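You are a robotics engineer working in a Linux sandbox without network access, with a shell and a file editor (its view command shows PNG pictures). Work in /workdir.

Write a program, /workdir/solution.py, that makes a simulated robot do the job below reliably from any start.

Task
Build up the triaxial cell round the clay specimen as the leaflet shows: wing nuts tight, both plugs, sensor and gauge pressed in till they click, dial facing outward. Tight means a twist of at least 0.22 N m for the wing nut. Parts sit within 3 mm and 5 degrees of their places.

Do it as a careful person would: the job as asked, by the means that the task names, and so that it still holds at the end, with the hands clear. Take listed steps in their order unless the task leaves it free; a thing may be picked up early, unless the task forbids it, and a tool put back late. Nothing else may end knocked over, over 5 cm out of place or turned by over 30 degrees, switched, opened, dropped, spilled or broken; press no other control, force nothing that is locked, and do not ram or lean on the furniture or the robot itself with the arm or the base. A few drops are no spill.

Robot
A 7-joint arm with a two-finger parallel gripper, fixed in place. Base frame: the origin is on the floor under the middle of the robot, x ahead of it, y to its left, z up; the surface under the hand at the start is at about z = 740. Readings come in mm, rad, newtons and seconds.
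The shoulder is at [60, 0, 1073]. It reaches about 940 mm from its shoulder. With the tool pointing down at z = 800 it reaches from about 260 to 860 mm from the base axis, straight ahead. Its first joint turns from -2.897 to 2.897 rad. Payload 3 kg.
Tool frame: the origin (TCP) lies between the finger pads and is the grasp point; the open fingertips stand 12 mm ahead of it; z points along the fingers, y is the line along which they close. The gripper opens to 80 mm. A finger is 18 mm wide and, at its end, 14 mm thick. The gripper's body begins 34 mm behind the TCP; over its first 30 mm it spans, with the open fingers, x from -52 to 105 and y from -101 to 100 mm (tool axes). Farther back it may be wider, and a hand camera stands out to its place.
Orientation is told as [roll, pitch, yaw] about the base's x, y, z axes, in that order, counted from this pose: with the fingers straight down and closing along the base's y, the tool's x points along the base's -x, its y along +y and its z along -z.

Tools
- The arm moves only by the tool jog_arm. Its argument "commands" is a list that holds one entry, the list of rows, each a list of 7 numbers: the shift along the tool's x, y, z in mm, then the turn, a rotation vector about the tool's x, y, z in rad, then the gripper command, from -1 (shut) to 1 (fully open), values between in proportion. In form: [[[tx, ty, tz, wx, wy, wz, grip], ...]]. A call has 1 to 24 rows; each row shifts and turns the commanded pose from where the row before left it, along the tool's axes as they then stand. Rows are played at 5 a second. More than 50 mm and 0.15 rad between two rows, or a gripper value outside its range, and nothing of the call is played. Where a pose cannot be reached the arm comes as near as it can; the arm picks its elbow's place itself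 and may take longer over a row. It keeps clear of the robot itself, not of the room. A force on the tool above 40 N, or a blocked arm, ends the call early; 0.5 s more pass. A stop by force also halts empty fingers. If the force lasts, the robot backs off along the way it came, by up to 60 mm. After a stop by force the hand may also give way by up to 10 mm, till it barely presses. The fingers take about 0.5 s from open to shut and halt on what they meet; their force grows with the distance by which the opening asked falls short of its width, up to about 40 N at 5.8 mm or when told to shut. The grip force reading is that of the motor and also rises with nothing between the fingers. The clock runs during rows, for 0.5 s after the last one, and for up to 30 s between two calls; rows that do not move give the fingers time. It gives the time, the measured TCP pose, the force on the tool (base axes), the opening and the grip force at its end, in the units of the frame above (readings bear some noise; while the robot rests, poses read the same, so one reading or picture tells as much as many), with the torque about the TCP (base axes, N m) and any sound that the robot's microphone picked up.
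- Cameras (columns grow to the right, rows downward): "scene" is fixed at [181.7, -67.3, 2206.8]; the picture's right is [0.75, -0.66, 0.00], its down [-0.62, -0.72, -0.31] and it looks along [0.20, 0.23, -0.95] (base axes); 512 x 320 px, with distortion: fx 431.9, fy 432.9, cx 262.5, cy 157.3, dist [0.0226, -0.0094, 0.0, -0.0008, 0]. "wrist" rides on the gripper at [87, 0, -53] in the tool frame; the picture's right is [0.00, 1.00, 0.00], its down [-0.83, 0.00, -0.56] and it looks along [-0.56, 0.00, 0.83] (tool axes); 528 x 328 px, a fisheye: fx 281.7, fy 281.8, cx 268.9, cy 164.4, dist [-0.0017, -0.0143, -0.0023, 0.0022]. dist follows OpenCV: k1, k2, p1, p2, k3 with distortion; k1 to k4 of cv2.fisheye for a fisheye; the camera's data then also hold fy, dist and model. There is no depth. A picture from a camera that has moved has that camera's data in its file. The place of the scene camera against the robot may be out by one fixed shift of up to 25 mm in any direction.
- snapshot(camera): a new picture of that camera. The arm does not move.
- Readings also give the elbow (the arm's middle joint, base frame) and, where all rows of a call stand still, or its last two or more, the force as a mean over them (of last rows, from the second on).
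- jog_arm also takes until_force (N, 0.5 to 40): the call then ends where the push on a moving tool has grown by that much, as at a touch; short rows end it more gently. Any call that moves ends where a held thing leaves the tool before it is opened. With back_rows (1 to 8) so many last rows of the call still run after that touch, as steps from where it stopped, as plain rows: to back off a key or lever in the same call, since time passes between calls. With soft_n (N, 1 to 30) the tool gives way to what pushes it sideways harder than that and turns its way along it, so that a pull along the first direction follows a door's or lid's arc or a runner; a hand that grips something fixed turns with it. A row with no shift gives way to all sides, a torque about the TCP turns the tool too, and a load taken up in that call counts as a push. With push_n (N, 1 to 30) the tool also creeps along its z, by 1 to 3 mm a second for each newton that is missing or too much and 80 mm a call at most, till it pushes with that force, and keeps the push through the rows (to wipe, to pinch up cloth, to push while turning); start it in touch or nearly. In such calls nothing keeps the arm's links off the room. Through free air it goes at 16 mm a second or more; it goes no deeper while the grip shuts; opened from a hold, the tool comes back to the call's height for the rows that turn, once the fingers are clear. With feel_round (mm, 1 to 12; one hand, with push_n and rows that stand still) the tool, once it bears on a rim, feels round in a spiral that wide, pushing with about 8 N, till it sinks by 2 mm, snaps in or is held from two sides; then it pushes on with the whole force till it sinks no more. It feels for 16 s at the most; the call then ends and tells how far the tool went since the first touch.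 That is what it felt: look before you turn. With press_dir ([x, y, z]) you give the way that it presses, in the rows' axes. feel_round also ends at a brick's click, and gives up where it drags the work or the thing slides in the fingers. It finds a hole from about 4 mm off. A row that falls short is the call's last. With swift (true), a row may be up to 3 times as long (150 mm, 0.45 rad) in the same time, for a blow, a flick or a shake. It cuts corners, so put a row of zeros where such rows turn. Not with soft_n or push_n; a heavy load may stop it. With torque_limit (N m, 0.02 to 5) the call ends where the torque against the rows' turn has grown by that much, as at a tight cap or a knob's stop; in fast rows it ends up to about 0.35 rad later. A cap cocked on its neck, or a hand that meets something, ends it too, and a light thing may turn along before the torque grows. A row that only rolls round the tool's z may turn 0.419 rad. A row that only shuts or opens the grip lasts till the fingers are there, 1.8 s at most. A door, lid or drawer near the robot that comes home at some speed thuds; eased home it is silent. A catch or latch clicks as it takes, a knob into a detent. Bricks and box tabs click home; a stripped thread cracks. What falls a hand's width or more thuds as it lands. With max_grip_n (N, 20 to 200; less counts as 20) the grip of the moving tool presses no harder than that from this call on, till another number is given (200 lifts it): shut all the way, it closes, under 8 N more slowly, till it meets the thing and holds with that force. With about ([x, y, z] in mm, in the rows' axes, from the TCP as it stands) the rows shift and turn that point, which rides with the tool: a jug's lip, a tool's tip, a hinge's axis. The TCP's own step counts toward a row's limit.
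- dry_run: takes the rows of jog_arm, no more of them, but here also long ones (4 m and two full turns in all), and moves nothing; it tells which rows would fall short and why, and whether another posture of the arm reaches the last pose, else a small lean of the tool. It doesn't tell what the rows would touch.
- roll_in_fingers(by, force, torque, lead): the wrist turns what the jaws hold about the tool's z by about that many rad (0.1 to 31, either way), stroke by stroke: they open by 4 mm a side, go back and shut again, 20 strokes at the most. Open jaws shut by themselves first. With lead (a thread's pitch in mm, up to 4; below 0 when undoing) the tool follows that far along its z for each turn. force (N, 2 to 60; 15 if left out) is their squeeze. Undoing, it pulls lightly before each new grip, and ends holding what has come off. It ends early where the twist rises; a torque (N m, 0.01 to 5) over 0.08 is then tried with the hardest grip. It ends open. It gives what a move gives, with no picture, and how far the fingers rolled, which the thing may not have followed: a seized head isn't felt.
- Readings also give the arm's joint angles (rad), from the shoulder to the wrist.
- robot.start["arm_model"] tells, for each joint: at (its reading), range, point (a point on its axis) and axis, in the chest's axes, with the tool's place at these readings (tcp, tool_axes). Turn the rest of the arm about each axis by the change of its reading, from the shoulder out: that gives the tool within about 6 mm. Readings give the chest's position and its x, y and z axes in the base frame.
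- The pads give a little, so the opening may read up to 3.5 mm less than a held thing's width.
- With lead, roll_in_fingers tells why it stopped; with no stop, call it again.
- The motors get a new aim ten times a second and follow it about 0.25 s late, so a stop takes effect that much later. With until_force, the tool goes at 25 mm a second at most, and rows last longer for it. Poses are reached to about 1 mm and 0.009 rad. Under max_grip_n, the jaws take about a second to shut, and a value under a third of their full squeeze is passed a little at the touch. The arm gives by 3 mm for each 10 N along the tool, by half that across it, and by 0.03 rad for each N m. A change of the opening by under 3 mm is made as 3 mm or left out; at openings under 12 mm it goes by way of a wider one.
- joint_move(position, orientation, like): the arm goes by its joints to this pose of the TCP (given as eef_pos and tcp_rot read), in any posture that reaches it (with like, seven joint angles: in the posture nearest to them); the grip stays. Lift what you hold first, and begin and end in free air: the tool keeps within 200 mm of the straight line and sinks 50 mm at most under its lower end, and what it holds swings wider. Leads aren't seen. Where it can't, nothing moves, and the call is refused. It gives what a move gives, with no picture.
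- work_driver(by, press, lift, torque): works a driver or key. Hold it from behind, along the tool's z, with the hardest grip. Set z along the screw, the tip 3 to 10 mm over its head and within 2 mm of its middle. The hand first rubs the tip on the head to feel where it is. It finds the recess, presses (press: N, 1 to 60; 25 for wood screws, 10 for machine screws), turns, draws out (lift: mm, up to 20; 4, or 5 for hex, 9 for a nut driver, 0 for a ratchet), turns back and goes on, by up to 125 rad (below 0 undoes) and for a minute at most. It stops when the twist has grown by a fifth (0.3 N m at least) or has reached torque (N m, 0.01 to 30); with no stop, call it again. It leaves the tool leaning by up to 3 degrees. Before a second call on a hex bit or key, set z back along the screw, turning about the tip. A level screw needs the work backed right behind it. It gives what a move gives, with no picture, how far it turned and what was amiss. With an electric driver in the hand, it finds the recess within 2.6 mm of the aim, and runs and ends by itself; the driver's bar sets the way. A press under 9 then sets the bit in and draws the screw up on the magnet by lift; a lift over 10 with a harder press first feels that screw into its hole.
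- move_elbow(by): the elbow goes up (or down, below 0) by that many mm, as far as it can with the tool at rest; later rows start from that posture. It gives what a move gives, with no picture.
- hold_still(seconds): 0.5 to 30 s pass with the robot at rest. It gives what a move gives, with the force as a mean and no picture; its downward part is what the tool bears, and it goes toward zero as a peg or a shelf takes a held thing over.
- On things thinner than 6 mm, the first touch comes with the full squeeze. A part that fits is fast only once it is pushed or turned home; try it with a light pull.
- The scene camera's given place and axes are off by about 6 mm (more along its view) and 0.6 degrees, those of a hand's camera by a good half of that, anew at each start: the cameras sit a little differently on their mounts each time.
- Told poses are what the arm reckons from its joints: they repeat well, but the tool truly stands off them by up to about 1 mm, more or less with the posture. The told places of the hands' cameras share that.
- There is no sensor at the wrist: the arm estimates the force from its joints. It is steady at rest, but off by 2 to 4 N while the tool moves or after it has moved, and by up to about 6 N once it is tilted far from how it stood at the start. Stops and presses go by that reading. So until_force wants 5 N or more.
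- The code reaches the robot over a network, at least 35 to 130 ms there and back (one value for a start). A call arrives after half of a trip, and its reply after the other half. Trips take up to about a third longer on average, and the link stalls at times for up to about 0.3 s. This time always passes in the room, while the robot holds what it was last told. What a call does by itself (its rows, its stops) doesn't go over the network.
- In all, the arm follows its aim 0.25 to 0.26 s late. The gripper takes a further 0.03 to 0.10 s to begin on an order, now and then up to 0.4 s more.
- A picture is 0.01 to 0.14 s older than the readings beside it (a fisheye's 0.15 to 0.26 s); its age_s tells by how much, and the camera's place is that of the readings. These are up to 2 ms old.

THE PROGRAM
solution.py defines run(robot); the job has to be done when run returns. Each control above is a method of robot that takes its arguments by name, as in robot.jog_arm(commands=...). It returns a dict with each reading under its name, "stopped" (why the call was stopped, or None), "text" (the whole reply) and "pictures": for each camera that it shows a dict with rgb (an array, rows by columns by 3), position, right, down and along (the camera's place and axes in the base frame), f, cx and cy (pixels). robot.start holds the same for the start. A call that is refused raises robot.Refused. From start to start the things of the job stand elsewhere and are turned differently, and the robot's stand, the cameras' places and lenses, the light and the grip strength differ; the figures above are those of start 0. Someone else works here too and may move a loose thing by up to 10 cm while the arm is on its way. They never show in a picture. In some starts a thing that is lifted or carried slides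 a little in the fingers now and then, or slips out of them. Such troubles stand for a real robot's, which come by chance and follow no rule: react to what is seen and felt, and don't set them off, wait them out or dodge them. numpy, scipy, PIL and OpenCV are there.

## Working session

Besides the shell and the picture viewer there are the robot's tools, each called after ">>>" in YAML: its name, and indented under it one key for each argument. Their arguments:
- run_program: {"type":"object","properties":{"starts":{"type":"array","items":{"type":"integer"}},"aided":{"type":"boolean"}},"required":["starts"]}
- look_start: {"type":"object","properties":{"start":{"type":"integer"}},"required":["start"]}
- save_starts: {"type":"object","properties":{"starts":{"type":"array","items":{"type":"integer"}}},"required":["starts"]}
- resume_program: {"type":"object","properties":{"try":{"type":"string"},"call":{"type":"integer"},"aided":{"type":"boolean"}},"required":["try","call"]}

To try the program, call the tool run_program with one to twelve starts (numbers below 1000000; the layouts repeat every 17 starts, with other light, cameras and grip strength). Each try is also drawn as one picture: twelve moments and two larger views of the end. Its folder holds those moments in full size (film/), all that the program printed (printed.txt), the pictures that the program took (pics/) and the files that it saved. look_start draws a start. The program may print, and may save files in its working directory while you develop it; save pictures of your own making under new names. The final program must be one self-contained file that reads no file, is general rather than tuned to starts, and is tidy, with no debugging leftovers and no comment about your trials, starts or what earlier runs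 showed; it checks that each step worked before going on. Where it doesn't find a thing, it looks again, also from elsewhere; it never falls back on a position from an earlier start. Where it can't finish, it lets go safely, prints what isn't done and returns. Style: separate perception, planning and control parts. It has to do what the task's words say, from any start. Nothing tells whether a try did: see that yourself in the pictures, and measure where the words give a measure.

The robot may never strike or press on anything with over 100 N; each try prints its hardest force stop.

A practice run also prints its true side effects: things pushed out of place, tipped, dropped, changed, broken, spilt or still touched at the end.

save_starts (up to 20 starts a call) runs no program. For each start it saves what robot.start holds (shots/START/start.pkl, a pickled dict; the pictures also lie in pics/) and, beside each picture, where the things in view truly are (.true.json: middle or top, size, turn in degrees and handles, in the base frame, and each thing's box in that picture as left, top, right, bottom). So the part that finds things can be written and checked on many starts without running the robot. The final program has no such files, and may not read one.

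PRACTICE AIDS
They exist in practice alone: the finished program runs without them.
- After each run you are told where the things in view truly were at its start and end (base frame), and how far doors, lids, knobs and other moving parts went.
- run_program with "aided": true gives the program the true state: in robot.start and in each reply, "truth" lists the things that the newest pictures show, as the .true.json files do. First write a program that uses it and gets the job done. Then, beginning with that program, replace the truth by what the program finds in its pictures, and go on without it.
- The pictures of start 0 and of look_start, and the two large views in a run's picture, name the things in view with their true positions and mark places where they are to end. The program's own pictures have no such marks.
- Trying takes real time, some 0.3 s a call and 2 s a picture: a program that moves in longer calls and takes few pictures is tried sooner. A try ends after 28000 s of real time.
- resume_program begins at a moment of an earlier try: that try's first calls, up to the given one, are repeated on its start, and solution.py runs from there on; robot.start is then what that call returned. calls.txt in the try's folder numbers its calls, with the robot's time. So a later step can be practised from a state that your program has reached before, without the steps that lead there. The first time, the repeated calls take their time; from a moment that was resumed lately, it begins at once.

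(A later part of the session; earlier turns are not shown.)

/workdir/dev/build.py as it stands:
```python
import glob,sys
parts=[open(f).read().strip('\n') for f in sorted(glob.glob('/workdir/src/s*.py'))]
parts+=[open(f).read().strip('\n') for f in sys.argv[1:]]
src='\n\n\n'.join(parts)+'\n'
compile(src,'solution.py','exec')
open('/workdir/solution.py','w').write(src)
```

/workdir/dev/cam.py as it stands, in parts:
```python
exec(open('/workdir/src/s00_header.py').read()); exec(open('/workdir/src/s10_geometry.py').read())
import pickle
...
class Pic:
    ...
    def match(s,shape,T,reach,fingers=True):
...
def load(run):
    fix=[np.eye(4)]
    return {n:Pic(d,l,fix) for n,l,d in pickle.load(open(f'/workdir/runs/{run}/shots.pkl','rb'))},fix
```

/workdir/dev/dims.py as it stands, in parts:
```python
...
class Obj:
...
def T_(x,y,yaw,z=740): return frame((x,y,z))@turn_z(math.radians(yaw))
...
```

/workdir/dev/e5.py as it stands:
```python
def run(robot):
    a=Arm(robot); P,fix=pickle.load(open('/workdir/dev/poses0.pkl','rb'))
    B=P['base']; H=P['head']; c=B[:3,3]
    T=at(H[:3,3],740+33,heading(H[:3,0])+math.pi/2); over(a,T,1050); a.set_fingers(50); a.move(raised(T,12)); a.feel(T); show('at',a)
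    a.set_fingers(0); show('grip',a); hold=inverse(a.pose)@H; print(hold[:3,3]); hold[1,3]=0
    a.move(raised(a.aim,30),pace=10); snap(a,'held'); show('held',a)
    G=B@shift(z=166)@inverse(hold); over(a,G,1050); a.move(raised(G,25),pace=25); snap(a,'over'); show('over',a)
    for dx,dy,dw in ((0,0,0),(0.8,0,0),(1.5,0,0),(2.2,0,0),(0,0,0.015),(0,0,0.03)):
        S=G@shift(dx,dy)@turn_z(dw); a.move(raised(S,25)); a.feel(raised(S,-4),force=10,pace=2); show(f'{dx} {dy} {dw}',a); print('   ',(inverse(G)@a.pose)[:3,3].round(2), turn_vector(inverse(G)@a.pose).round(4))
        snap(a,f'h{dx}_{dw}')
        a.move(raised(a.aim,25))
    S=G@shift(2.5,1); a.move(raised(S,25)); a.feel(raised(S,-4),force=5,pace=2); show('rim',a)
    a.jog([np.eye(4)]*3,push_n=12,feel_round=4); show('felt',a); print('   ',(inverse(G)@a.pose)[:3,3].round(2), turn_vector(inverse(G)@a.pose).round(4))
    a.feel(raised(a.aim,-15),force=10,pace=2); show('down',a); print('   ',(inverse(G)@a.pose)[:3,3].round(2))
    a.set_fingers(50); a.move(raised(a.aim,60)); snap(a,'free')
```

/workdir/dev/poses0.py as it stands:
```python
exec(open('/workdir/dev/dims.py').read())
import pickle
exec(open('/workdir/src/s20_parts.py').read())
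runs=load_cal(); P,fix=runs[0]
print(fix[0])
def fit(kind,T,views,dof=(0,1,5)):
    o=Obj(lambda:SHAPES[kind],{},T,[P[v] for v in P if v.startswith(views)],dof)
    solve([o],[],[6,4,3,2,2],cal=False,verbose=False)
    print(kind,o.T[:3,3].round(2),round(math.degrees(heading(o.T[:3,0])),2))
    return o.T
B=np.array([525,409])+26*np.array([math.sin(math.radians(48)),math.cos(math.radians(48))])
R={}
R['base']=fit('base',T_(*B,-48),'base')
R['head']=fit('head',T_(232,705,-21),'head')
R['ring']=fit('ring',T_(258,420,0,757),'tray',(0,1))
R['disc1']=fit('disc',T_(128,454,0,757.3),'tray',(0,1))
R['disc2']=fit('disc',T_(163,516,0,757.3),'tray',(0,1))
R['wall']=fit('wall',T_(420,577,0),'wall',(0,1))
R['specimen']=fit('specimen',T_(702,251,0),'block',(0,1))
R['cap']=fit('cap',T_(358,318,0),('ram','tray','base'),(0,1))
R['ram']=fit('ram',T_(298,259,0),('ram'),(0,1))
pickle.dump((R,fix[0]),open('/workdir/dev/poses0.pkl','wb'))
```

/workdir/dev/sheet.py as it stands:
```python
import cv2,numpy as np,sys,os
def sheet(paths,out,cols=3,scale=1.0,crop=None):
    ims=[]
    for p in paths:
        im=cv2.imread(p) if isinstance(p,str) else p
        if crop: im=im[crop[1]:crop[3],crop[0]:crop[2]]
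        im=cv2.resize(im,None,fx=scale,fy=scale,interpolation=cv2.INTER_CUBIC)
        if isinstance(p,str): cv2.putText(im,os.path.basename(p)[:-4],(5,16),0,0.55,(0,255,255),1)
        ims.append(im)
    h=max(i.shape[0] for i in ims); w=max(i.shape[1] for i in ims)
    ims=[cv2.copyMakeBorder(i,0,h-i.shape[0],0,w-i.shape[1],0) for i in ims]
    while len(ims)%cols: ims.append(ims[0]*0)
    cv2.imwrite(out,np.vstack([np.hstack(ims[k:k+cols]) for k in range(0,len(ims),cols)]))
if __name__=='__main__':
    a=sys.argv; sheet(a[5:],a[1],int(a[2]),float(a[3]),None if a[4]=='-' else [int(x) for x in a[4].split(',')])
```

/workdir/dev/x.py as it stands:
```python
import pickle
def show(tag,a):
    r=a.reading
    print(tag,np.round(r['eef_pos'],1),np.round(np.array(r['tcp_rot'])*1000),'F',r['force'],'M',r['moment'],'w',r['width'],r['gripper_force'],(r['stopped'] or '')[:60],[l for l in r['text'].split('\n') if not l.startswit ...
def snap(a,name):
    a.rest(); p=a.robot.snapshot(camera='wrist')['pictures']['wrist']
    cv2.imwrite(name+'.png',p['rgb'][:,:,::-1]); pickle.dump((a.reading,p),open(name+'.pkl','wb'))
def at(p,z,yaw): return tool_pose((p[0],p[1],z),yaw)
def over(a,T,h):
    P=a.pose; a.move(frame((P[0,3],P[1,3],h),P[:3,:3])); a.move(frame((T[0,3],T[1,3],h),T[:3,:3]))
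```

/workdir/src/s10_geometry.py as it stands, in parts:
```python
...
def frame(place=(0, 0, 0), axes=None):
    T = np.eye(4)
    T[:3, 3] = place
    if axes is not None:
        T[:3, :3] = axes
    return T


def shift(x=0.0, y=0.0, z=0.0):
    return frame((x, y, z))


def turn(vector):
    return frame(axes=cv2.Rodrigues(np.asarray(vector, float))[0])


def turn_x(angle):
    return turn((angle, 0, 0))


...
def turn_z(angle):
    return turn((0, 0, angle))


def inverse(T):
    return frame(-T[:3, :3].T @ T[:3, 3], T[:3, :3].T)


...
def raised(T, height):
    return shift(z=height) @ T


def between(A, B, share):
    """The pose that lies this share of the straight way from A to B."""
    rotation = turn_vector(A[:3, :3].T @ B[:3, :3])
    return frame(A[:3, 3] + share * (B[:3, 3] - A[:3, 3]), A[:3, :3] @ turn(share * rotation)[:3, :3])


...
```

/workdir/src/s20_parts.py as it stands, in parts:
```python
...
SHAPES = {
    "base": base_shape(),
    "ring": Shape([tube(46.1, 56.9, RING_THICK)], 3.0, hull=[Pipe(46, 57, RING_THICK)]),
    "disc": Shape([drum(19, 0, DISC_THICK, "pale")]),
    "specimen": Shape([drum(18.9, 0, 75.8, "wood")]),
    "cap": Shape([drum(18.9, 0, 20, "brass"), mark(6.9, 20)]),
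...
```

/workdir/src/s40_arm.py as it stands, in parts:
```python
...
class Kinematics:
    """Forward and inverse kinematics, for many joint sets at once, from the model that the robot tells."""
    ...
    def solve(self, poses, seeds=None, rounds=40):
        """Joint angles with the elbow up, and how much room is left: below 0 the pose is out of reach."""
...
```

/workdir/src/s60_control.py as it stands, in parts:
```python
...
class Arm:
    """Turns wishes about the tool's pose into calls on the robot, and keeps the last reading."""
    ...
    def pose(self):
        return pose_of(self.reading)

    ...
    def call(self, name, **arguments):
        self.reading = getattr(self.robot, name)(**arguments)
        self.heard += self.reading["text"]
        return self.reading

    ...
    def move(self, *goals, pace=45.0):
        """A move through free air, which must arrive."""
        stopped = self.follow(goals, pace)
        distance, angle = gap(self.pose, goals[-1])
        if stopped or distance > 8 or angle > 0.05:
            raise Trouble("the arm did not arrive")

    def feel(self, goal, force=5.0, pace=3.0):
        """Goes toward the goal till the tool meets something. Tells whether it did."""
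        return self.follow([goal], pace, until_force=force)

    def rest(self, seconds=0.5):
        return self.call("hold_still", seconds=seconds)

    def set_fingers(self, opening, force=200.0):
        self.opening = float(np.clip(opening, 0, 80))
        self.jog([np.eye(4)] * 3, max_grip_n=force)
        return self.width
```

View /workdir/dev/a.png

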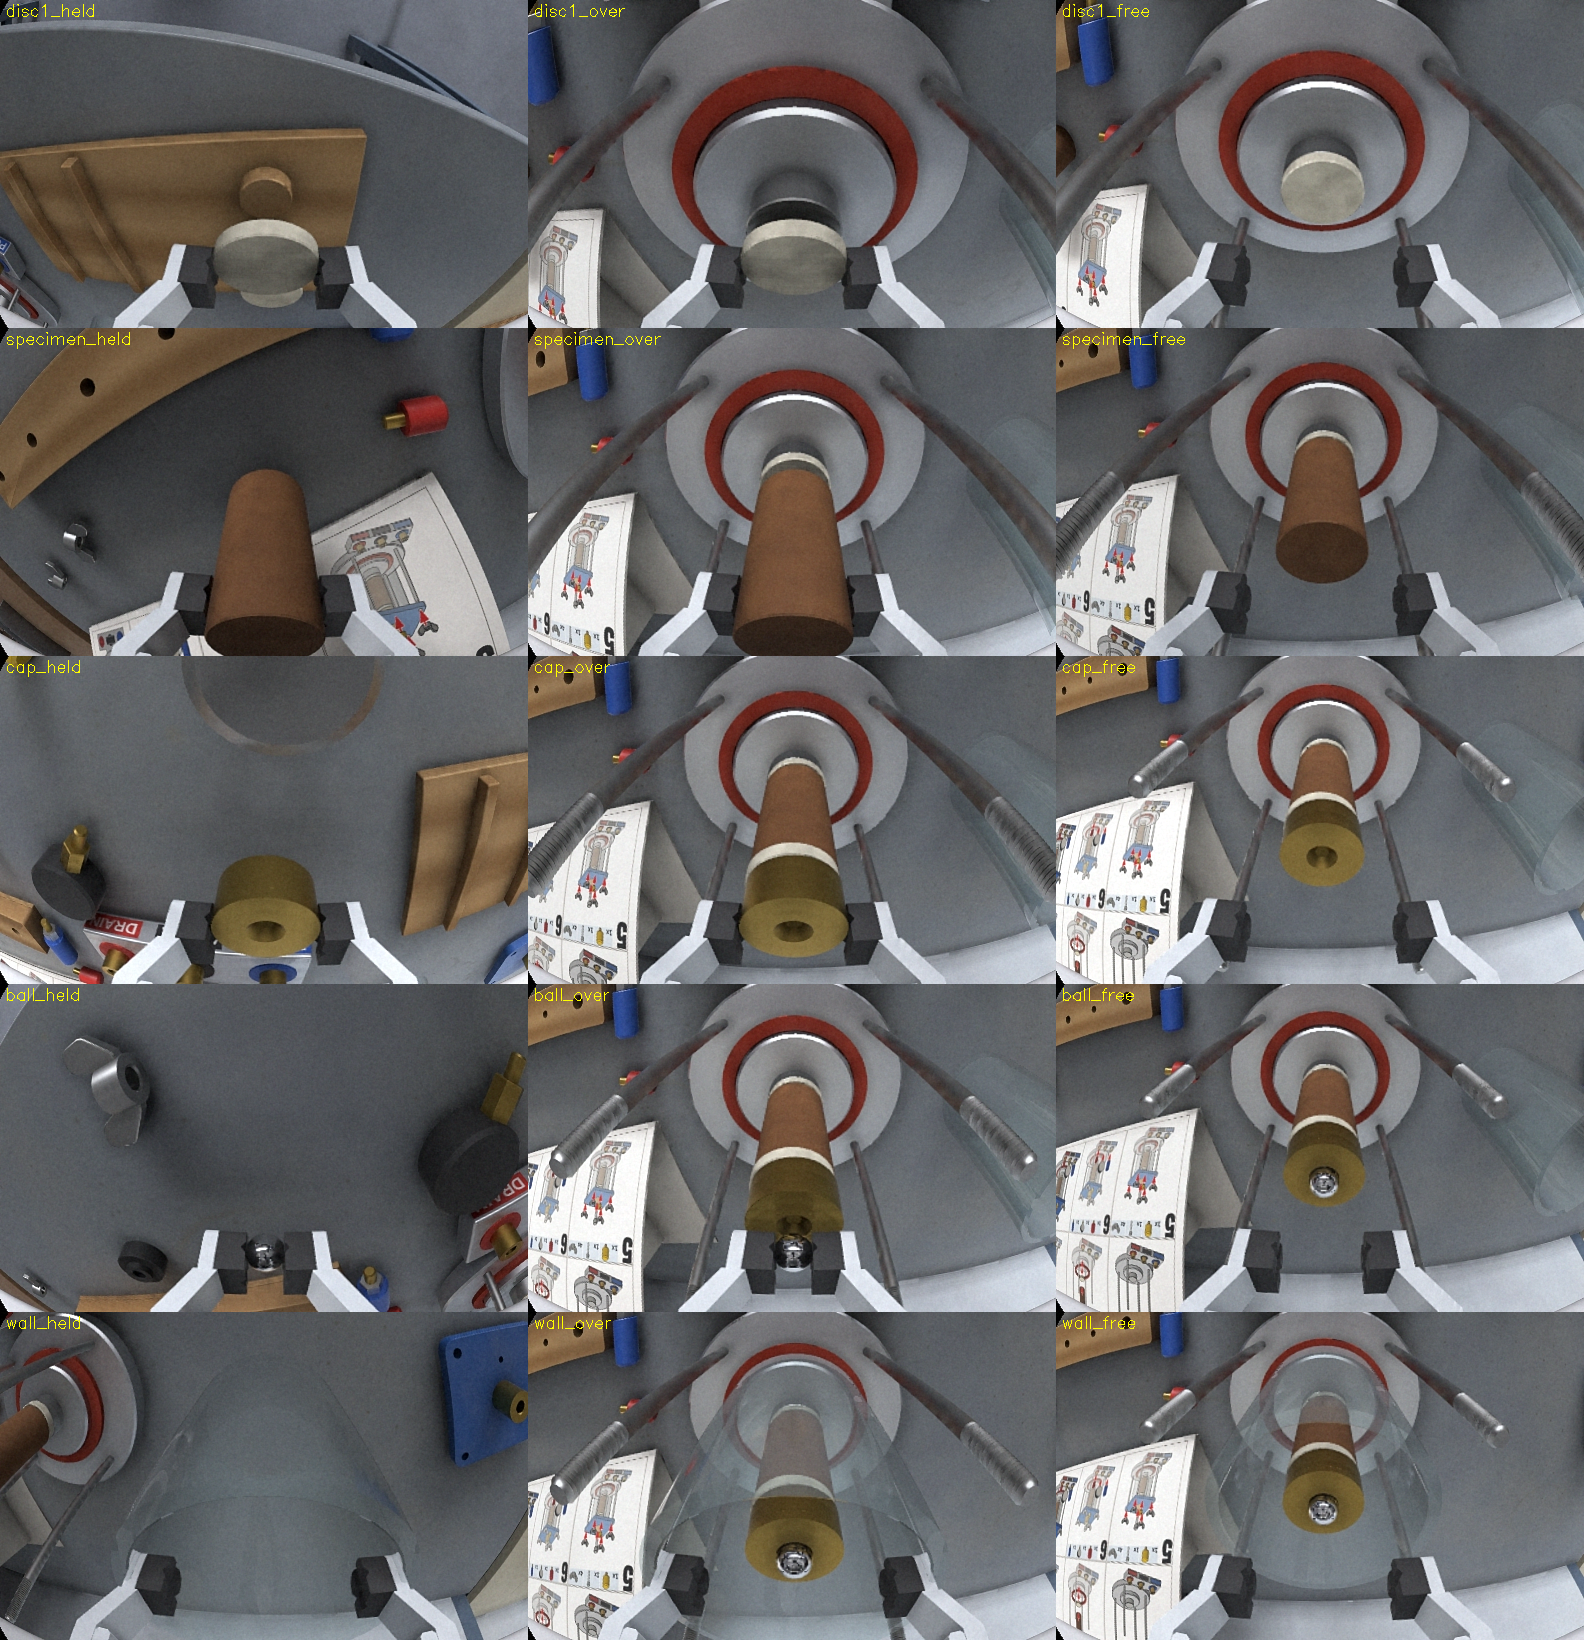

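```bash
cd /workdir && python3 - <<'EOF'
p='/workdir/src/s10_geometry.py'; s=open(p).read()
s=s.replace('''    return frame(A[:3, 3] + share * (B[:3, 3] - A[:3, 3]), A[:3, :3] @ turn(share * rotation)[:3, :3])
''','''    axes = Rotation.from_matrix(A[:3, :3]) * Rotation.from_rotvec(share * rotation)
    return frame(A[:3, 3] + share * (B[:3, 3] - A[:3, 3]), axes.as_matrix())
''')
open(p,'w').write(s)
p='/workdir/dev/e5.py'; s=open(p).read()
s=s.replace("((0,0,0),(0.8,0,0),(1.5,0,0),(2.2,0,0),(0,0,0.015),(0,0,0.03))","((2.2,0,0),(0,-3,0),(0,0,0.02),(0,0,0.035))").replace("shift(2.5,1)","shift(3,1.5)")
open(p,'w').write(s)
p='/workdir/dev/x.py'; s=open(p).read()
s=s.replace("import pickle","import pickle\nnp.set_printoptions(suppress=True)").replace("[:60]","[:30]")
open(p,'w').write(s)
EOF
python3 dev/build.py dev/x.py dev/e5.py
```

```text
(no output)
```

>>> resume_program:
  try: "010_start0"
  call: 143

```text
start 0: the program ran to its end; ended at 284 s after 42 calls; force stops 0; side effects: none; picture: runs/012_start0/film.png
truly, at the start (base frame, mm): cell base middle [525.0, 409.0, 837.0], turned -48.0 degrees; red sealing ring middle [258.0, 420.0, 759.0], turned -30.0 degrees; porous disc middle [128.0, 454.0, 760.0], turned -30.0 degrees; clay specimen middle [702.0, 251.0, 778.0], turned 102.0 degrees; porous disc middle [163.0, 516.0, 760.0], turned -30.0 degrees; brass loading cap middle [358.0, 318.0, 750.0], turned -173.0 degrees; clear cell wall middle [420.0, 577.0, 812.0], turned -26.0 degrees; blue cell head middle [232.0, 705.0, 763.0], turned -21.0 degrees; loading ram middle [298.0, 259.0, 778.0], turned 156.0 degrees; wing nut middle [481.0, 99.0, 749.0], turned 35.0 degrees; wing nut middle [878.0, 74.0, 749.0], turned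 -13.0 degrees; wing nut middle [758.0, -42.0, 749.0], turned 4.0 degrees; wing nut middle [801.0, 122.0, 749.0], turned -176.0 degrees; yellow vent plug middle [362.0, 158.0, 748.0], turned -82.0 degrees; blue pressure sensor middle [579.0, 265.0, 751.0], turned -142.0 degrees; pressure gauge middle [453.0, 249.0, 751.0], turned 98.0 degrees
truly, at the end (base frame, mm): cell base middle [525.0, 409.0, 837.0], turned -48.0 degrees; red sealing ring middle [544.0, 426.0, 764.0], turned 42.0 degrees; clear cell wall middle [544.0, 426.0, 839.0], turned -30.0 degrees; blue cell head middle [545.0, 426.0, 929.0], turned -48.0 degrees; wing nut middle [481.0, 99.0, 749.0], turned 35.0 degrees; wing nut middle [878.0, 74.0, 749.0], turned -13.0 degrees; wing nut middle [758.0, -42.0, 749.0], turned 4.0 degrees; wing nut middle [801.0, 122.0, 749.0], turned -176.0 degrees; yellow vent plug middle [362.0, 158.0, 748.0], turned -82.0 degrees; blue pressure sensor middle [579.0, 265.0, 751.0], turned -142.0 degrees; pressure gauge middle [453.0, 249.0, 751.0], turned 98.0 degrees; red blanking plug middle [637.0, 314.0, 750.0], turned -58.0 degrees; drilled parts block middle [670.0, 144.0, 752.0], turned -49.0 degrees; leaflet middle [889.0, 296.0, 873.0], turned -38.0 degrees; ball holder middle [599.0, 111.0, 748.0], turned -45.0 degrees; ribbed parts board middle [210.0, 447.0, 748.0], turned -30.0 degrees
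at [231.8 704.6 772.4] [  -3.    1. 1201.] F [1.9, 0.1, -0.9] M [-0.09, 0.14, 0.12] w 50.0 0.0  []
grip [231.8 704.5 772.4] [  -3.    1. 1201.] F [1.8, 0.3, -1.0] M [-0.26, 0.15, 0.08] w 32.0 39.9  []
[-0.87974558  0.11534585 32.39893621]
held [232.4 704.7 802.2] [  -3.    1. 1201.] F [1.3, -0.8, -6.7] M [0.07, 0.12, -0.12] w 32.0 40.0  []
over [544.  425.4 963.4] [ -5.   3. 738.] F [1.0, -0.4, -7.2] M [-0.01, 0.06, 0.12] w 32.0 40.1  []
2.2 0 0 [542.7 424.  959.4] [  5.   0. 742.] F [1.0, 0.6, -5.6] M [-0.06, -0.11, 0.07] w 32.0 40.0 stopped in row 6: the force on []
    [  1.66  -0.66 -21.  ] [-0.008  -0.001  -0.0068]
0 -3 0 [545.5 423.4 959.8] [  0.  -2. 733.] F [-0.2, -0.6, -4.7] M [0.1, -0.14, 0.1] w 32.0 40.2 stopped in row 5: the force on []
    [ -0.02  -2.98 -21.39] [-0.003  -0.003   0.0022]
0 0 0.02 [543.6 425.5 938.5] [  0.   0. 717.] F [0.2, -1.4, -5.4] M [0.06, -0.02, 0.12] w 32.0 39.8 stopped in row 15: the force o []
    [-0.04 -0.08 -0.1 ] [-0.003  -0.001   0.0182]
0 0 0.035 [543.6 425.5 959.5] [  0.  -2. 703.] F [1.0, -1.2, -5.4] M [0.09, 0.06, 0.17] w 32.0 40.4 stopped in row 6: the force on []
    [ -0.02  -0.15 -21.1 ] [-0.003  -0.003   0.0322]
rim [540.1 424.6 959.9] [ -3.   4. 733.] F [-1.0, -1.1, -6.2] M [0.18, -0.08, -0.03] w 32.0 40.1 stopped in row 3: the force on []
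felt [544.3 425.  938.5] [ -1.   5. 733.] F [0.7, 0.4, -6.1] M [-0.07, 0.06, 0.12] w 32.0 39.9 stopped in row 3: it sank and  ['the tool went since the first touch: [4.2, 0.0, -21.5]']
    [-0.22 -0.92 -0.1 ] [-0.002   0.004   0.0022]
down [544.4 425.  938.5] [ -1.   5. 733.] F [0.1, -0.6, -6.2] M [0.02, -0.03, 0.08] w 32.0 40.2 stopped in row 4: the force on []
    [-0.3  -0.99 -0.1 ]
```

```bash
cd /workdir
cat >> dev/poses0.py <<'EOF'
def lying(kind,c,yaw,h,mid,views):
    best=None
    for flip in (0,math.pi):
        T=frame((c[0],c[1],740+h))@turn_z(math.radians(yaw)+flip)@turn_x(math.pi/2)@shift(z=-mid)
        o=Obj(lambda:SHAPES[kind],{},T,[P[v] for v in P if v.startswith(views)],(0,1,5))
        solve([o],[],[5,4,3,2,2],cal=False,verbose=False)
        ms=[m for m in (p.match(SHAPES[kind],o.T,2) for p in o.views) if m]
        sc=np.mean(np.concatenate([m['w']*(abs(m['r'])<0.8) for m in ms])); print(kind,flip,round(sc,3),o.T[:3,3].round(1),o.T[:3,2].round(2))
        if best is None or sc>best[0]: best=(sc,o.T)
    return best[1]
R['nut']=lying('nut',(481,99),35,9.5,12,'nut')
R['nut2']=lying('nut',(758,-42),4,9.5,12,'block')
R['vent']=lying('vent plug',(362,158),-82,8,13,'yellow')
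R['red']=lying('red plug',(637,314),-58,9.5,18.5,('block','base'))
R['sensor']=lying('sensor',(579,265),-142,11,32,('block','base'))
R['gauge']=lying('gauge',(453,249),98,11,39.5,('nut','base'))
R['rack']=fit('rack',T_(670,144,-49),'block')
pickle.dump((R,fix[0]),open('/workdir/dev/poses0.pkl','wb'))
EOF
python3 dev/poses0.py | tail -13
```

```text
nut 0 0.467 [473.8 108.5 749.5] [ 0.58 -0.82  0.  ]
nut 3.141592653589793 0.199 [487.8  88.8 749.5] [-0.57  0.82  0.  ]
nut 0 0.561 [756.7 -29.3 749.5] [ 0.06 -1.    0.  ]
nut 3.141592653589793 0.268 [757.5 -53.9 749.5] [-0.02  1.    0.  ]
vent plug 0 0.11 [374.9 159.8 748. ] [-0.99 -0.15  0.  ]
vent plug 3.141592653589793 0.169 [349.4 156.6 748. ] [1.   0.07 0.  ]
red plug 0 0.216 [653.  325.1 749.5] [-0.85 -0.53  0.  ]
red plug 3.141592653589793 0.263 [620.6 303.1 749.5] [0.83 0.56 0.  ]
sensor 0 0.178 [597.7 241.5 751. ] [-0.61  0.79  0.  ]
sensor 3.141592653589793 0.174 [560.7 290.6 751. ] [ 0.59 -0.81  0.  ]
gauge 0 0.585 [414.  243.4 751. ] [0.99 0.14 0.  ]
gauge 3.141592653589793 0.125 [493.4 255.9 751. ] [-0.99 -0.16  0.  ]
rack [669.69 143.63 740.  ] -48.94
```

```bash
cd /workdir && sed -i "s/(362,158),-82,/(362,158),-82-90,/; s/(637,314),-58,/(637,314),-58-90,/; s/(579,265),-142,/(579,265),-142-90,/" dev/poses0.py && python3 dev/poses0.py | tail -9
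cat > dev/e6.py <<'EOF'
def grasp(z,beta,side,spin=0.0,off=0.0):
    """tool in the part's frame: closing along part x (spin=0), z tipped by beta from -z toward side*y"""
    base=frame(axes=np.array([[0,1.,0],[1,0,0],[0,0,-1]]))
    return shift(z=z)@turn_z(spin)@shift(y=off)@turn_x(-beta)@turn_z(math.pi*(side<0))@base
def run(robot):
    a=Arm(robot); P,fix=pickle.load(open('/workdir/dev/poses0.pkl','rb')); K=Kinematics(robot.start)
    B=P['base']; N=P['nut']
    print(N[:3,:3].round(2))
    g=grasp(17,math.radians(38),1,off=5.0); T=N@g; print(T.round(2)); print(K.solve([T]))
    over(a,raised(T,0),1050); a.set_fingers(62); a.move(raised(T,60)); snap(a,'n_over'); a.move(raised(T,10)); a.feel(T); show('at',a)
    a.set_fingers(0); show('grip',a); hold=inverse(a.pose)@N
    a.move(raised(a.aim,30),pace=10); snap(a,'n_held'); a.move(raised(a.aim,100))
    U=frame((500,40,740))@turn_z(math.radians(35)); G=U@inverse(hold); print(G.round(2),K.solve([G]))
    a.move(raised(G,120)); snap(a,'n_up'); a.move(raised(G,10)); a.feel(raised(G,-4),pace=2); show('set',a); print((a.pose@hold)[:3,3])
    U=a.pose@hold
    a.set_fingers(62); a.move(raised(a.aim,100)); 
    g=grasp(14,0,1,spin=math.pi/2); T=U@g; print(K.solve([T,T@turn_z(math.pi)]))
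    if K.solve([T])[1][0]<0.3: T=T@turn_z(math.pi)
    a.move(raised(T,100)); a.set_fingers(34); snap(a,'n_stand'); a.move(raised(T,10)); a.feel(T); a.set_fingers(0); show('grip2',a); hold=inverse(a.pose)@U; hold[1,3]=0; print(hold[:3,3])
    a.move(raised(a.aim,30),pace=10); snap(a,'n_held2')
    R=B@shift(53.03,-53.03,193); G=at(R[:3,3],933+hold[2,3],0.7)@shift(-hold[0,3])
    over(a,G,1020); a.move(raised(G,10)); snap(a,'n_rod'); a.feel(raised(G,-12),pace=1.5); show('on rod',a); print('foot',(a.pose@hold)[2,3]-740); snap(a,'n_on')
EOF
python3 dev/build.py dev/x.py dev/e6.py
```

```text
vent plug 0 0.714 [363.7 144.8 748. ] [-0.15  0.99  0.  ]
vent plug 3.141592653589793 0.289 [359.8 171.  748. ] [ 0.14 -0.99  0.  ]
red plug 0 0.739 [647.2 299.2 749.5] [-0.55  0.83  0.  ]
red plug 3.141592653589793 0.376 [625.6 330.4 749.5] [ 0.58 -0.81  0.  ]
sensor 0 0.542 [554.4 245.2 751. ] [0.79 0.61 0.  ]
sensor 3.141592653589793 0.273 [605.2 284.3 751. ] [-0.79 -0.61  0.  ]
gauge 0 0.585 [414.  243.4 751. ] [0.99 0.14 0.  ]
gauge 3.141592653589793 0.125 [493.4 255.9 751. ] [-0.99 -0.16  0.  ]
rack [669.69 143.63 740.  ] -48.94
```

>>> resume_program:
  try: "012_start0"
  call: 184

```text
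start 0: the program ran to its end; ended at 340 s after 38 calls; force stops 0; side effects: cell nut is still touched; picture: runs/013_start0/film.png
truly, at the start (base frame, mm): cell base middle [525.0, 409.0, 837.0], turned -48.0 degrees; red sealing ring middle [258.0, 420.0, 759.0], turned -30.0 degrees; porous disc middle [128.0, 454.0, 760.0], turned -30.0 degrees; clay specimen middle [702.0, 251.0, 778.0], turned 102.0 degrees; porous disc middle [163.0, 516.0, 760.0], turned -30.0 degrees; brass loading cap middle [358.0, 318.0, 750.0], turned -173.0 degrees; clear cell wall middle [420.0, 577.0, 812.0], turned -26.0 degrees; blue cell head middle [232.0, 705.0, 763.0], turned -21.0 degrees; loading ram middle [298.0, 259.0, 778.0], turned 156.0 degrees; wing nut middle [481.0, 99.0, 749.0], turned 35.0 degrees; wing nut middle [878.0, 74.0, 749.0], turned -13.0 degrees; wing nut middle [758.0, -42.0, 749.0], turned 4.0 degrees; wing nut middle [801.0, 122.0, 749.0], turned -176.0 degrees; yellow vent plug middle [362.0, 158.0, 748.0], turned -82.0 degrees; blue pressure sensor middle [579.0, 265.0, 751.0], turned -142.0 degrees; pressure gauge middle [453.0, 249.0, 751.0], turned 98.0 degrees
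truly, at the end (base frame, mm): cell base middle [525.0, 408.0, 837.0], turned -48.0 degrees; red sealing ring middle [544.0, 426.0, 764.0], turned 42.0 degrees; porous disc middle [544.0, 426.0, 793.0], turned -45.0 degrees; clay specimen middle [546.0, 427.0, 835.0], turned 127.0 degrees; clear cell wall middle [544.0, 426.0, 839.0], turned -30.0 degrees; blue cell head middle [545.0, 426.0, 929.0], turned -47.0 degrees; wing nut middle [541.0, 351.0, 943.0], turned 41.0 degrees; wing nut middle [878.0, 74.0, 749.0], turned -13.0 degrees; wing nut middle [758.0, -42.0, 749.0], turned 4.0 degrees; wing nut middle [801.0, 122.0, 749.0], turned -176.0 degrees; blue pressure sensor middle [579.0, 265.0, 751.0], turned -142.0 degrees; pressure gauge middle [453.0, 249.0, 751.0], turned 98.0 degrees; red blanking plug middle [637.0, 314.0, 750.0], turned -58.0 degrees; drilled parts block middle [670.0, 144.0, 752.0], turned -49.0 degrees; ball holder middle [599.0, 111.0, 748.0], turned -45.0 degrees; leaflet middle [889.0, 296.0, 873.0], turned -38.0 degrees
[[ 0.82 -0.    0.58]
 [ 0.58  0.   -0.82]
 [ 0.    1.    0.  ]]
[[ -0.35   0.82  -0.45 483.65]
 [  0.5    0.58   0.64  94.65]
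 [  0.79   0.    -0.62 754.5 ]
 [  0.     0.     0.     1.  ]]
(array([[-0.0296198 ,  0.63387791,  0.00343946,  2.14887686,  0.76365297,
         1.14618317,  0.31540054]]), array([0.84799314]))
at [483.6  94.7 754.5] [   0.  910. -956.] F [-0.7, -0.8, 0.1] M [-0.17, -0.17, -0.08] w 61.9 0.1  []
grip [483.6  94.6 754.5] [   0.  910. -956.] F [-1.1, -0.8, -1.0] M [-0.19, -0.1, -0.09] w 44.5 39.9  []
[[ -0.45   0.82   0.35 497.07]
 [  0.65   0.57  -0.5   44.05]
 [ -0.61  -0.    -0.79 757.01]
 [  0.     0.     0.     1.  ]] (array([[ 0.08114206,  0.44191077,  0.11766486,  2.46245723, -1.67558359,
         0.64543775,  2.07694   ]]), array([-1.]))
set [497.3  44.5 759.1] [   0. -655. -962.] F [1.1, -0.1, -0.3] M [0.06, -0.03, -0.27] w 44.5 39.7 stopped in row 5: the force on []
[500.16479263  40.52239099 742.0574399 ]
(array([[ 0.0902538 ,  0.42477501,  0.00305668,  2.53911697,  0.02201302,
         0.18052436, -0.5374849 ],
       [-0.16781235,  0.43828576,  0.1836726 ,  2.52553895, -0.37201745,
         0.20092387, -3.38619838]]), array([0.45775303, 0.22154162]))
grip2 [500.   40.1 756.5] [  5.  -2. 606.] F [0.3, 0.2, 0.2] M [-0.05, 0.01, 0.05] w 18.0 40.0  []
[-0.34714991  0.         14.44436931]
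on rod [540.3 350.7 947.7] [  0.  -3. 700.] F [1.0, -0.7, 0.6] M [0.05, 0.05, 0.15] w 18.0 39.7 stopped in row 10: the force o []
foot 193.25673714208892
```

```bash
cd /workdir && R=$(ls -d runs/* | tail -1); python3 dev/sheet.py dev/a.png 4 1.0 100,60,440,328 $R/n_{over,held,up,stand,held2,rod,on}.png; tail -1 $R/calls.txt
```

```text
222 339.6 s snapshot
```

View /workdir/dev/a.png

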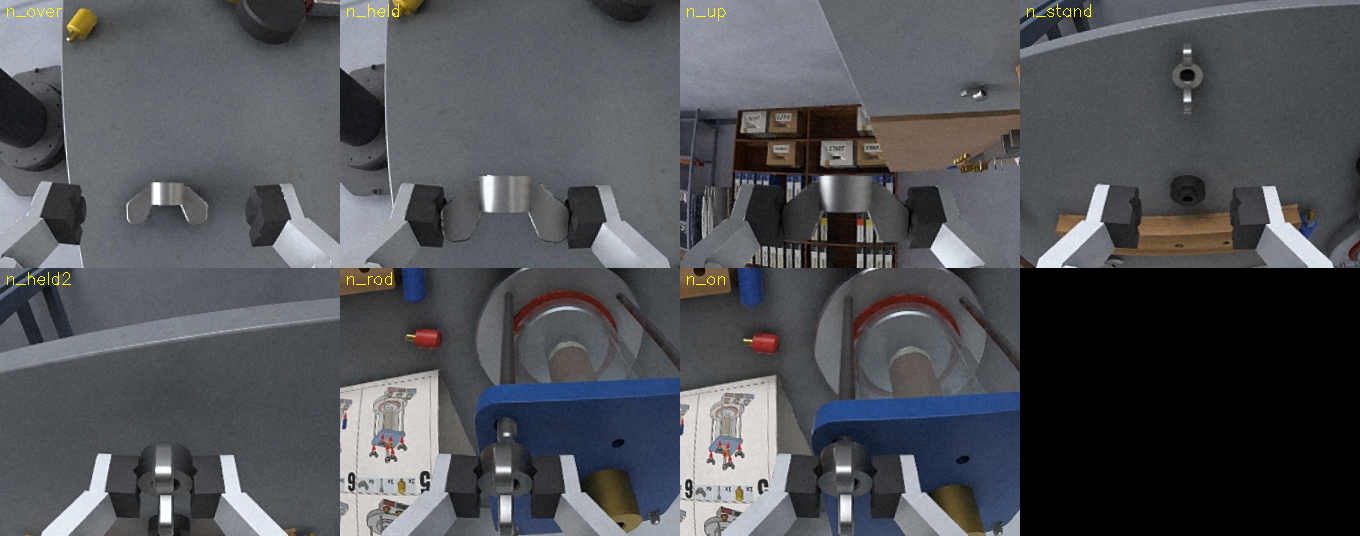

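```bash
cd /workdir && cat > dev/e7.py <<'EOF'
def run(robot):
    a=Arm(robot); a.opening=0; a.rest(); a.aim=a.pose; T=a.pose
    a.set_fingers(34); a.move(raised(T,25)); a.rest(2); snap(a,'free'); show('free',a); print([ (t['name'],t['centre'],t['tilt']) for t in a.robot.snapshot(camera='wrist').get('truth',[]) if 'nut' in t['name']] )
    a.move(raised(T,-0.3)); a.set_fingers(0); show('grip',a)
    for k in range(4):
        a.call('roll_in_fingers',by=20,lead=1.25,force=30,torque=0.35); show('roll',a); print(a.reading['text'][-300:]); snap(a,f'roll{k}')
        print([ (t['name'],t['centre'],t['tilt'],t['yaw']) for t in a.robot.snapshot(camera='wrist').get('truth',[]) if 'nut' in t['name']] )
    a.aim=a.pose; a.opening=40; a.move(raised(a.aim,40))
EOF
python3 dev/build.py dev/x.py dev/e7.py
```

```text
(no output)
```

>>> resume_program:
  try: "013_start0"
  call: 221
  aided: true

```text
start 0: the program ran to its end; ended at 589 s after 26 calls; force stops 0; side effects: none; picture: runs/014_start0/film.png
truly, at the start (base frame, mm): cell base middle [525.0, 409.0, 837.0], turned -48.0 degrees; red sealing ring middle [258.0, 420.0, 759.0], turned -30.0 degrees; porous disc middle [128.0, 454.0, 760.0], turned -30.0 degrees; clay specimen middle [702.0, 251.0, 778.0], turned 102.0 degrees; porous disc middle [163.0, 516.0, 760.0], turned -30.0 degrees; brass loading cap middle [358.0, 318.0, 750.0], turned -173.0 degrees; clear cell wall middle [420.0, 577.0, 812.0], turned -26.0 degrees; blue cell head middle [232.0, 705.0, 763.0], turned -21.0 degrees; loading ram middle [298.0, 259.0, 778.0], turned 156.0 degrees; wing nut middle [481.0, 99.0, 749.0], turned 35.0 degrees; wing nut middle [878.0, 74.0, 749.0], turned -13.0 degrees;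 wing nut middle [758.0, -42.0, 749.0], turned 4.0 degrees; wing nut middle [801.0, 122.0, 749.0], turned -176.0 degrees; yellow vent plug middle [362.0, 158.0, 748.0], turned -82.0 degrees; blue pressure sensor middle [579.0, 265.0, 751.0], turned -142.0 degrees; pressure gauge middle [453.0, 249.0, 751.0], turned 98.0 degrees
truly, at the end (base frame, mm): cell base middle [525.0, 408.0, 837.0], turned -48.0 degrees; red sealing ring middle [544.0, 425.0, 764.0], turned 42.0 degrees; porous disc middle [544.0, 426.0, 793.0], turned -45.0 degrees; clay specimen middle [546.0, 426.0, 835.0], turned 127.0 degrees; clear cell wall middle [544.0, 426.0, 839.0], turned -30.0 degrees; blue cell head middle [545.0, 424.0, 931.0], turned -48.0 degrees; loading ram middle [298.0, 259.0, 778.0], turned 156.0 degrees; wing nut middle [541.0, 351.0, 935.0], turned -118.0 degrees; wing nut middle [878.0, 74.0, 749.0], turned -13.0 degrees; wing nut middle [758.0, -42.0, 749.0], turned 4.0 degrees; wing nut middle [801.0, 122.0, 749.0], turned -176.0 degrees; yellow vent plug middle [362.0, 158.0, 748.0], turned -82.0 degrees; blue pressure sensor middle [579.0, 265.0, 751.0], turned -142.0 degrees; pressure gauge middle [453.0, 249.0, 751.0], turned 98.0 degrees; red blanking plug middle [637.0, 314.0, 750.0], turned -58.0 degrees; drilled parts block middle [670.0, 144.0, 752.0], turned -49.0 degrees

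joint angles: [0.67, 0.291, -0.04, 2.023, -0.002, 0.831, 1.859]
elbow: [194.9, 103.0, 1352.1]
chest position: [0.0, 0.0, 1072.7]
chest axes: [[1.0, 0.0, 0.0], [0.0, 1.0, 0.0], [0.0, 0.0, 1.0]]
fingers rolled: 17.628
strokes: 7
[('wing nut', [541.0, 351.0, 941.0], 0, -47.0), ('wing nut', [878.0, 74.0, 749.0], 90, -13.0), ('wing nut', [758.0, -42.0, 749.0], 90, 4.0), ('wing nut', [801.0, 122.0, 749.0], 90, -176.0)]
roll [540.7 351.  942.3] [  -10.   -19. -1053.] F [0.8, 0.2, -0.8] M [-0.17, 0.02, -0.03] w 47.9 0.1  ['fingers rolled: 15.533', 'strokes: 6']
91, 0.12, -0.86]
moment: [-0.17, 0.02, -0.03]
width: 47.9
gripper_force: 0.1
joint angles: [0.597, 0.3, 0.038, 2.018, -0.04, 0.838, 1.714]
elbow: [200.0, 99.1, 1351.1]
chest position: [0.0, 0.0, 1072.7]
chest axes: [[1.0, 0.0, 0.0], [0.0, 1.0, 0.0], [0.0, 0.0, 1.0]]
fingers rolled: 15.533
strokes: 6
[('wing nut', [541.0, 351.0, 937.0], 0, 143.0), ('wing nut', [878.0, 74.0, 749.0], 90, -13.0), ('wing nut', [758.0, -42.0, 749.0], 90, 4.0), ('wing nut', [801.0, 122.0, 749.0], 90, -176.0)]
roll [541.4 351.1 941.7] [ -9.  16. 616.] F [-0.3, -1.1, -0.5] M [0.08, -0.02, 0.06] w 47.9 0.1 the twist at the wrist rose to ['fingers rolled: 13.823', 'strokes: 7', 'stopped: the twist at the wrist rose to the torque asked for']
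er_force: 0.1
joint angles: [0.379, 0.314, 0.265, 2.012, -0.12, 0.846, 0.098]
elbow: [213.0, 84.2, 1348.8]
chest position: [0.0, 0.0, 1072.7]
chest axes: [[1.0, 0.0, 0.0], [0.0, 1.0, 0.0], [0.0, 0.0, 1.0]]
fingers rolled: 13.823
strokes: 7
stopped: the twist at the wrist rose to the torque asked for
[('wing nut', [541.0, 351.0, 935.0], 0, -118.0), ('wing nut', [878.0, 74.0, 749.0], 90, -13.0), ('wing nut', [758.0, -42.0, 749.0], 90, 4.0), ('wing nut', [801.0, 122.0, 749.0], 90, -176.0)]
roll [540.9 350.8 941.8] [-14.  16. 485.] F [0.0, -0.1, -0.8] M [-0.05, -0.11, -0.02] w 27.9 0.1 the twist at the wrist rose to ['fingers rolled: 0.035', 'strokes: 2', 'stopped: the twist at the wrist rose to the torque asked for']
er_force: 0.1
joint angles: [0.396, 0.311, 0.248, 2.014, -0.117, 0.846, 0.227]
elbow: [212.2, 85.0, 1349.0]
chest position: [0.0, 0.0, 1072.7]
chest axes: [[1.0, 0.0, 0.0], [0.0, 1.0, 0.0], [0.0, 0.0, 1.0]]
fingers rolled: 0.035
strokes: 2
stopped: the twist at the wrist rose to the torque asked for
[('wing nut', [541.0, 351.0, 935.0], 0, -118.0), ('wing nut', [878.0, 74.0, 749.0], 90, -13.0), ('wing nut', [758.0, -42.0, 749.0], 90, 4.0), ('wing nut', [801.0, 122.0, 749.0], 90, -176.0)]
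```

```bash
cd /workdir && R=$(ls -d runs/* | tail -1); head -22 $R/printed.txt | cut -c1-300; cat $R/calls.txt | tail -27 | tr '\n' ';'; python3 dev/sheet.py dev/a.png 3 1.0 - $R/{free,roll0,roll1,roll2,roll3}.png
```

```text
free [540.7 350.8 972.7] [  0.  -4. 700.] F [0.3, -0.8, -0.4] M [0.07, 0.05, -0.01] w 34.0 0.0  []
[('wing nut', [541.0, 351.0, 943.0], 0), ('wing nut', [878.0, 74.0, 749.0], 90), ('wing nut', [758.0, -42.0, 749.0], 90), ('wing nut', [801.0, 122.0, 749.0], 90)]
grip [540.6 351.  947.1] [  0.  -4. 700.] F [0.4, 0.9, -0.1] M [-0.07, 0.09, 0.09] w 18.0 40.3  []
roll [540.8 350.6 944.8] [    0.   -14. -1225.] F [1.3, -0.1, -0.5] M [-0.14, 0.2, 0.16] w 49.0 0.0  ['fingers rolled: 17.628', 'strokes: 7']
, -0.22, -0.69]
moment: [-0.14, 0.2, 0.16]
width: 49.0
gripper_force: 0.0
joint angles: [0.67, 0.291, -0.04, 2.023, -0.002, 0.831, 1.859]
elbow: [194.9, 103.0, 1352.1]
chest position: [0.0, 0.0, 1072.7]
chest axes: [[1.0, 0.0, 0.0], [0.0, 1.0, 0.0], [0.0, 0.0, 1.0]]
fingers rolled: 17.628
strokes: 7
[('wing nut', [541.0, 351.0, 941.0], 0, -47.0), ('wing nut', [878.0, 74.0, 749.0], 90, -13.0), ('wing nut', [758.0, -42.0, 749.0], 90, 4.0), ('wing nut', [801.0, 122.0, 749.0], 90, -176.0)]
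roll [540.7 351.  942.3] [  -10.   -19. -1053.] F [0.8, 0.2, -0.8] M [-0.17, 0.02, -0.03] w 47.9 0.1  ['fingers rolled: 15.533', 'strokes: 6']
91, 0.12, -0.86]
moment: [-0.17, 0.02, -0.03]
width: 47.9
gripper_force: 0.1
joint angles: [0.597, 0.3, 0.038, 2.018, -0.04, 0.838, 1.714]
elbow: [200.0, 99.1, 1351.1]
221 339.6 s hold_still;222 340.6 s hold_still;223 342.2 s jog_arm;224 343.3 s jog_arm;225 345.9 s hold_still;226 346.9 s hold_still;227 347.0 s snapshot;228 347.0 s snapshot;229 348.2 s jog_arm;230 349.6 s jog_arm;231 419.8 s roll_in_fingers;232 420.9 s hold_still;233 420.9 s snapshot;234 421.0 s snapshot;235 492.9 s roll_in_fingers;236 494.0 s hold_still;237 494.0 s snapshot;238 494.1 s snapshot;239 574.0 s roll_in_fingers;240 575.0 s hold_still;241 575.0 s snapshot;242 575.1 s snapshot;243 586.8 s roll_in_fingers;244 587.9 s hold_still;245 587.9 s snapshot;246 588.0 s snapshot;247 589.3 s jog_arm;
```

View /workdir/dev/a.png

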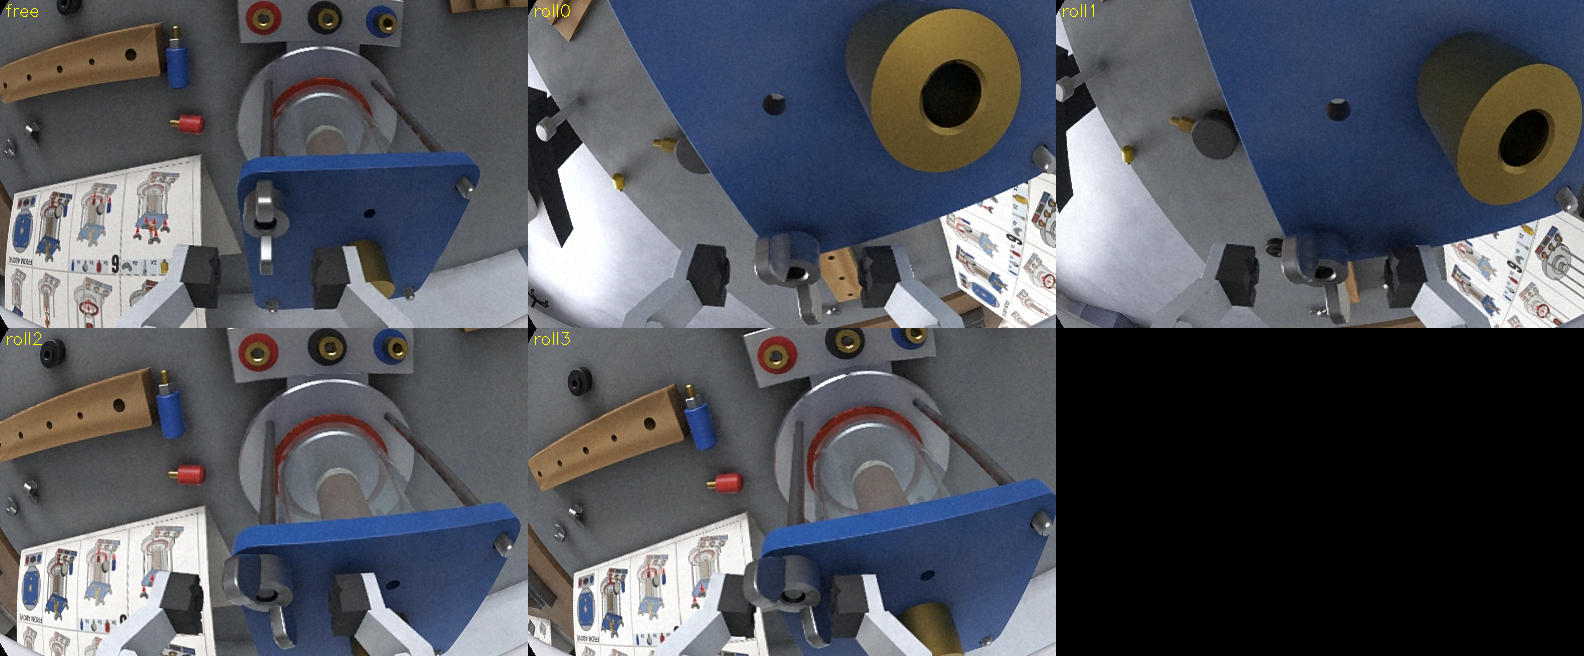

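```bash
cd /workdir
python3 - <<'EOF'
import cv2,glob
for f in sorted(glob.glob('/workdir/runs/003_start0/L*.png')): print(f,cv2.imread(f).shape)
EOF
python3 dev/sheet.py dev/a.png 3 0.9 - runs/003_start0/L[3-8].png
```

```text
/workdir/runs/003_start0/L0.png (984, 1584, 3)
/workdir/runs/003_start0/L1.png (984, 1584, 3)
/workdir/runs/003_start0/L2.png (984, 1584, 3)
/workdir/runs/003_start0/L3.png (984, 1584, 3)
/workdir/runs/003_start0/L4.png (984, 1584, 3)
/workdir/runs/003_start0/L5.png (984, 1584, 3)
/workdir/runs/003_start0/L6.png (984, 1584, 3)
/workdir/runs/003_start0/L7.png (984, 1584, 3)
/workdir/runs/003_start0/L8.png (984, 1584, 3)
```

View /workdir/dev/a.png

```text
read_image /workdir/dev/a.png failed: ret.returncode=1, ret.stderr=b'convert: the picture is 4278x1772 pixels; each side may be at most 4096\n'
```

```bash
cd /workdir && python3 dev/sheet.py dev/a.png 2 0.5 - runs/003_start0/L[5-8].png
```

```text
(no output)
```

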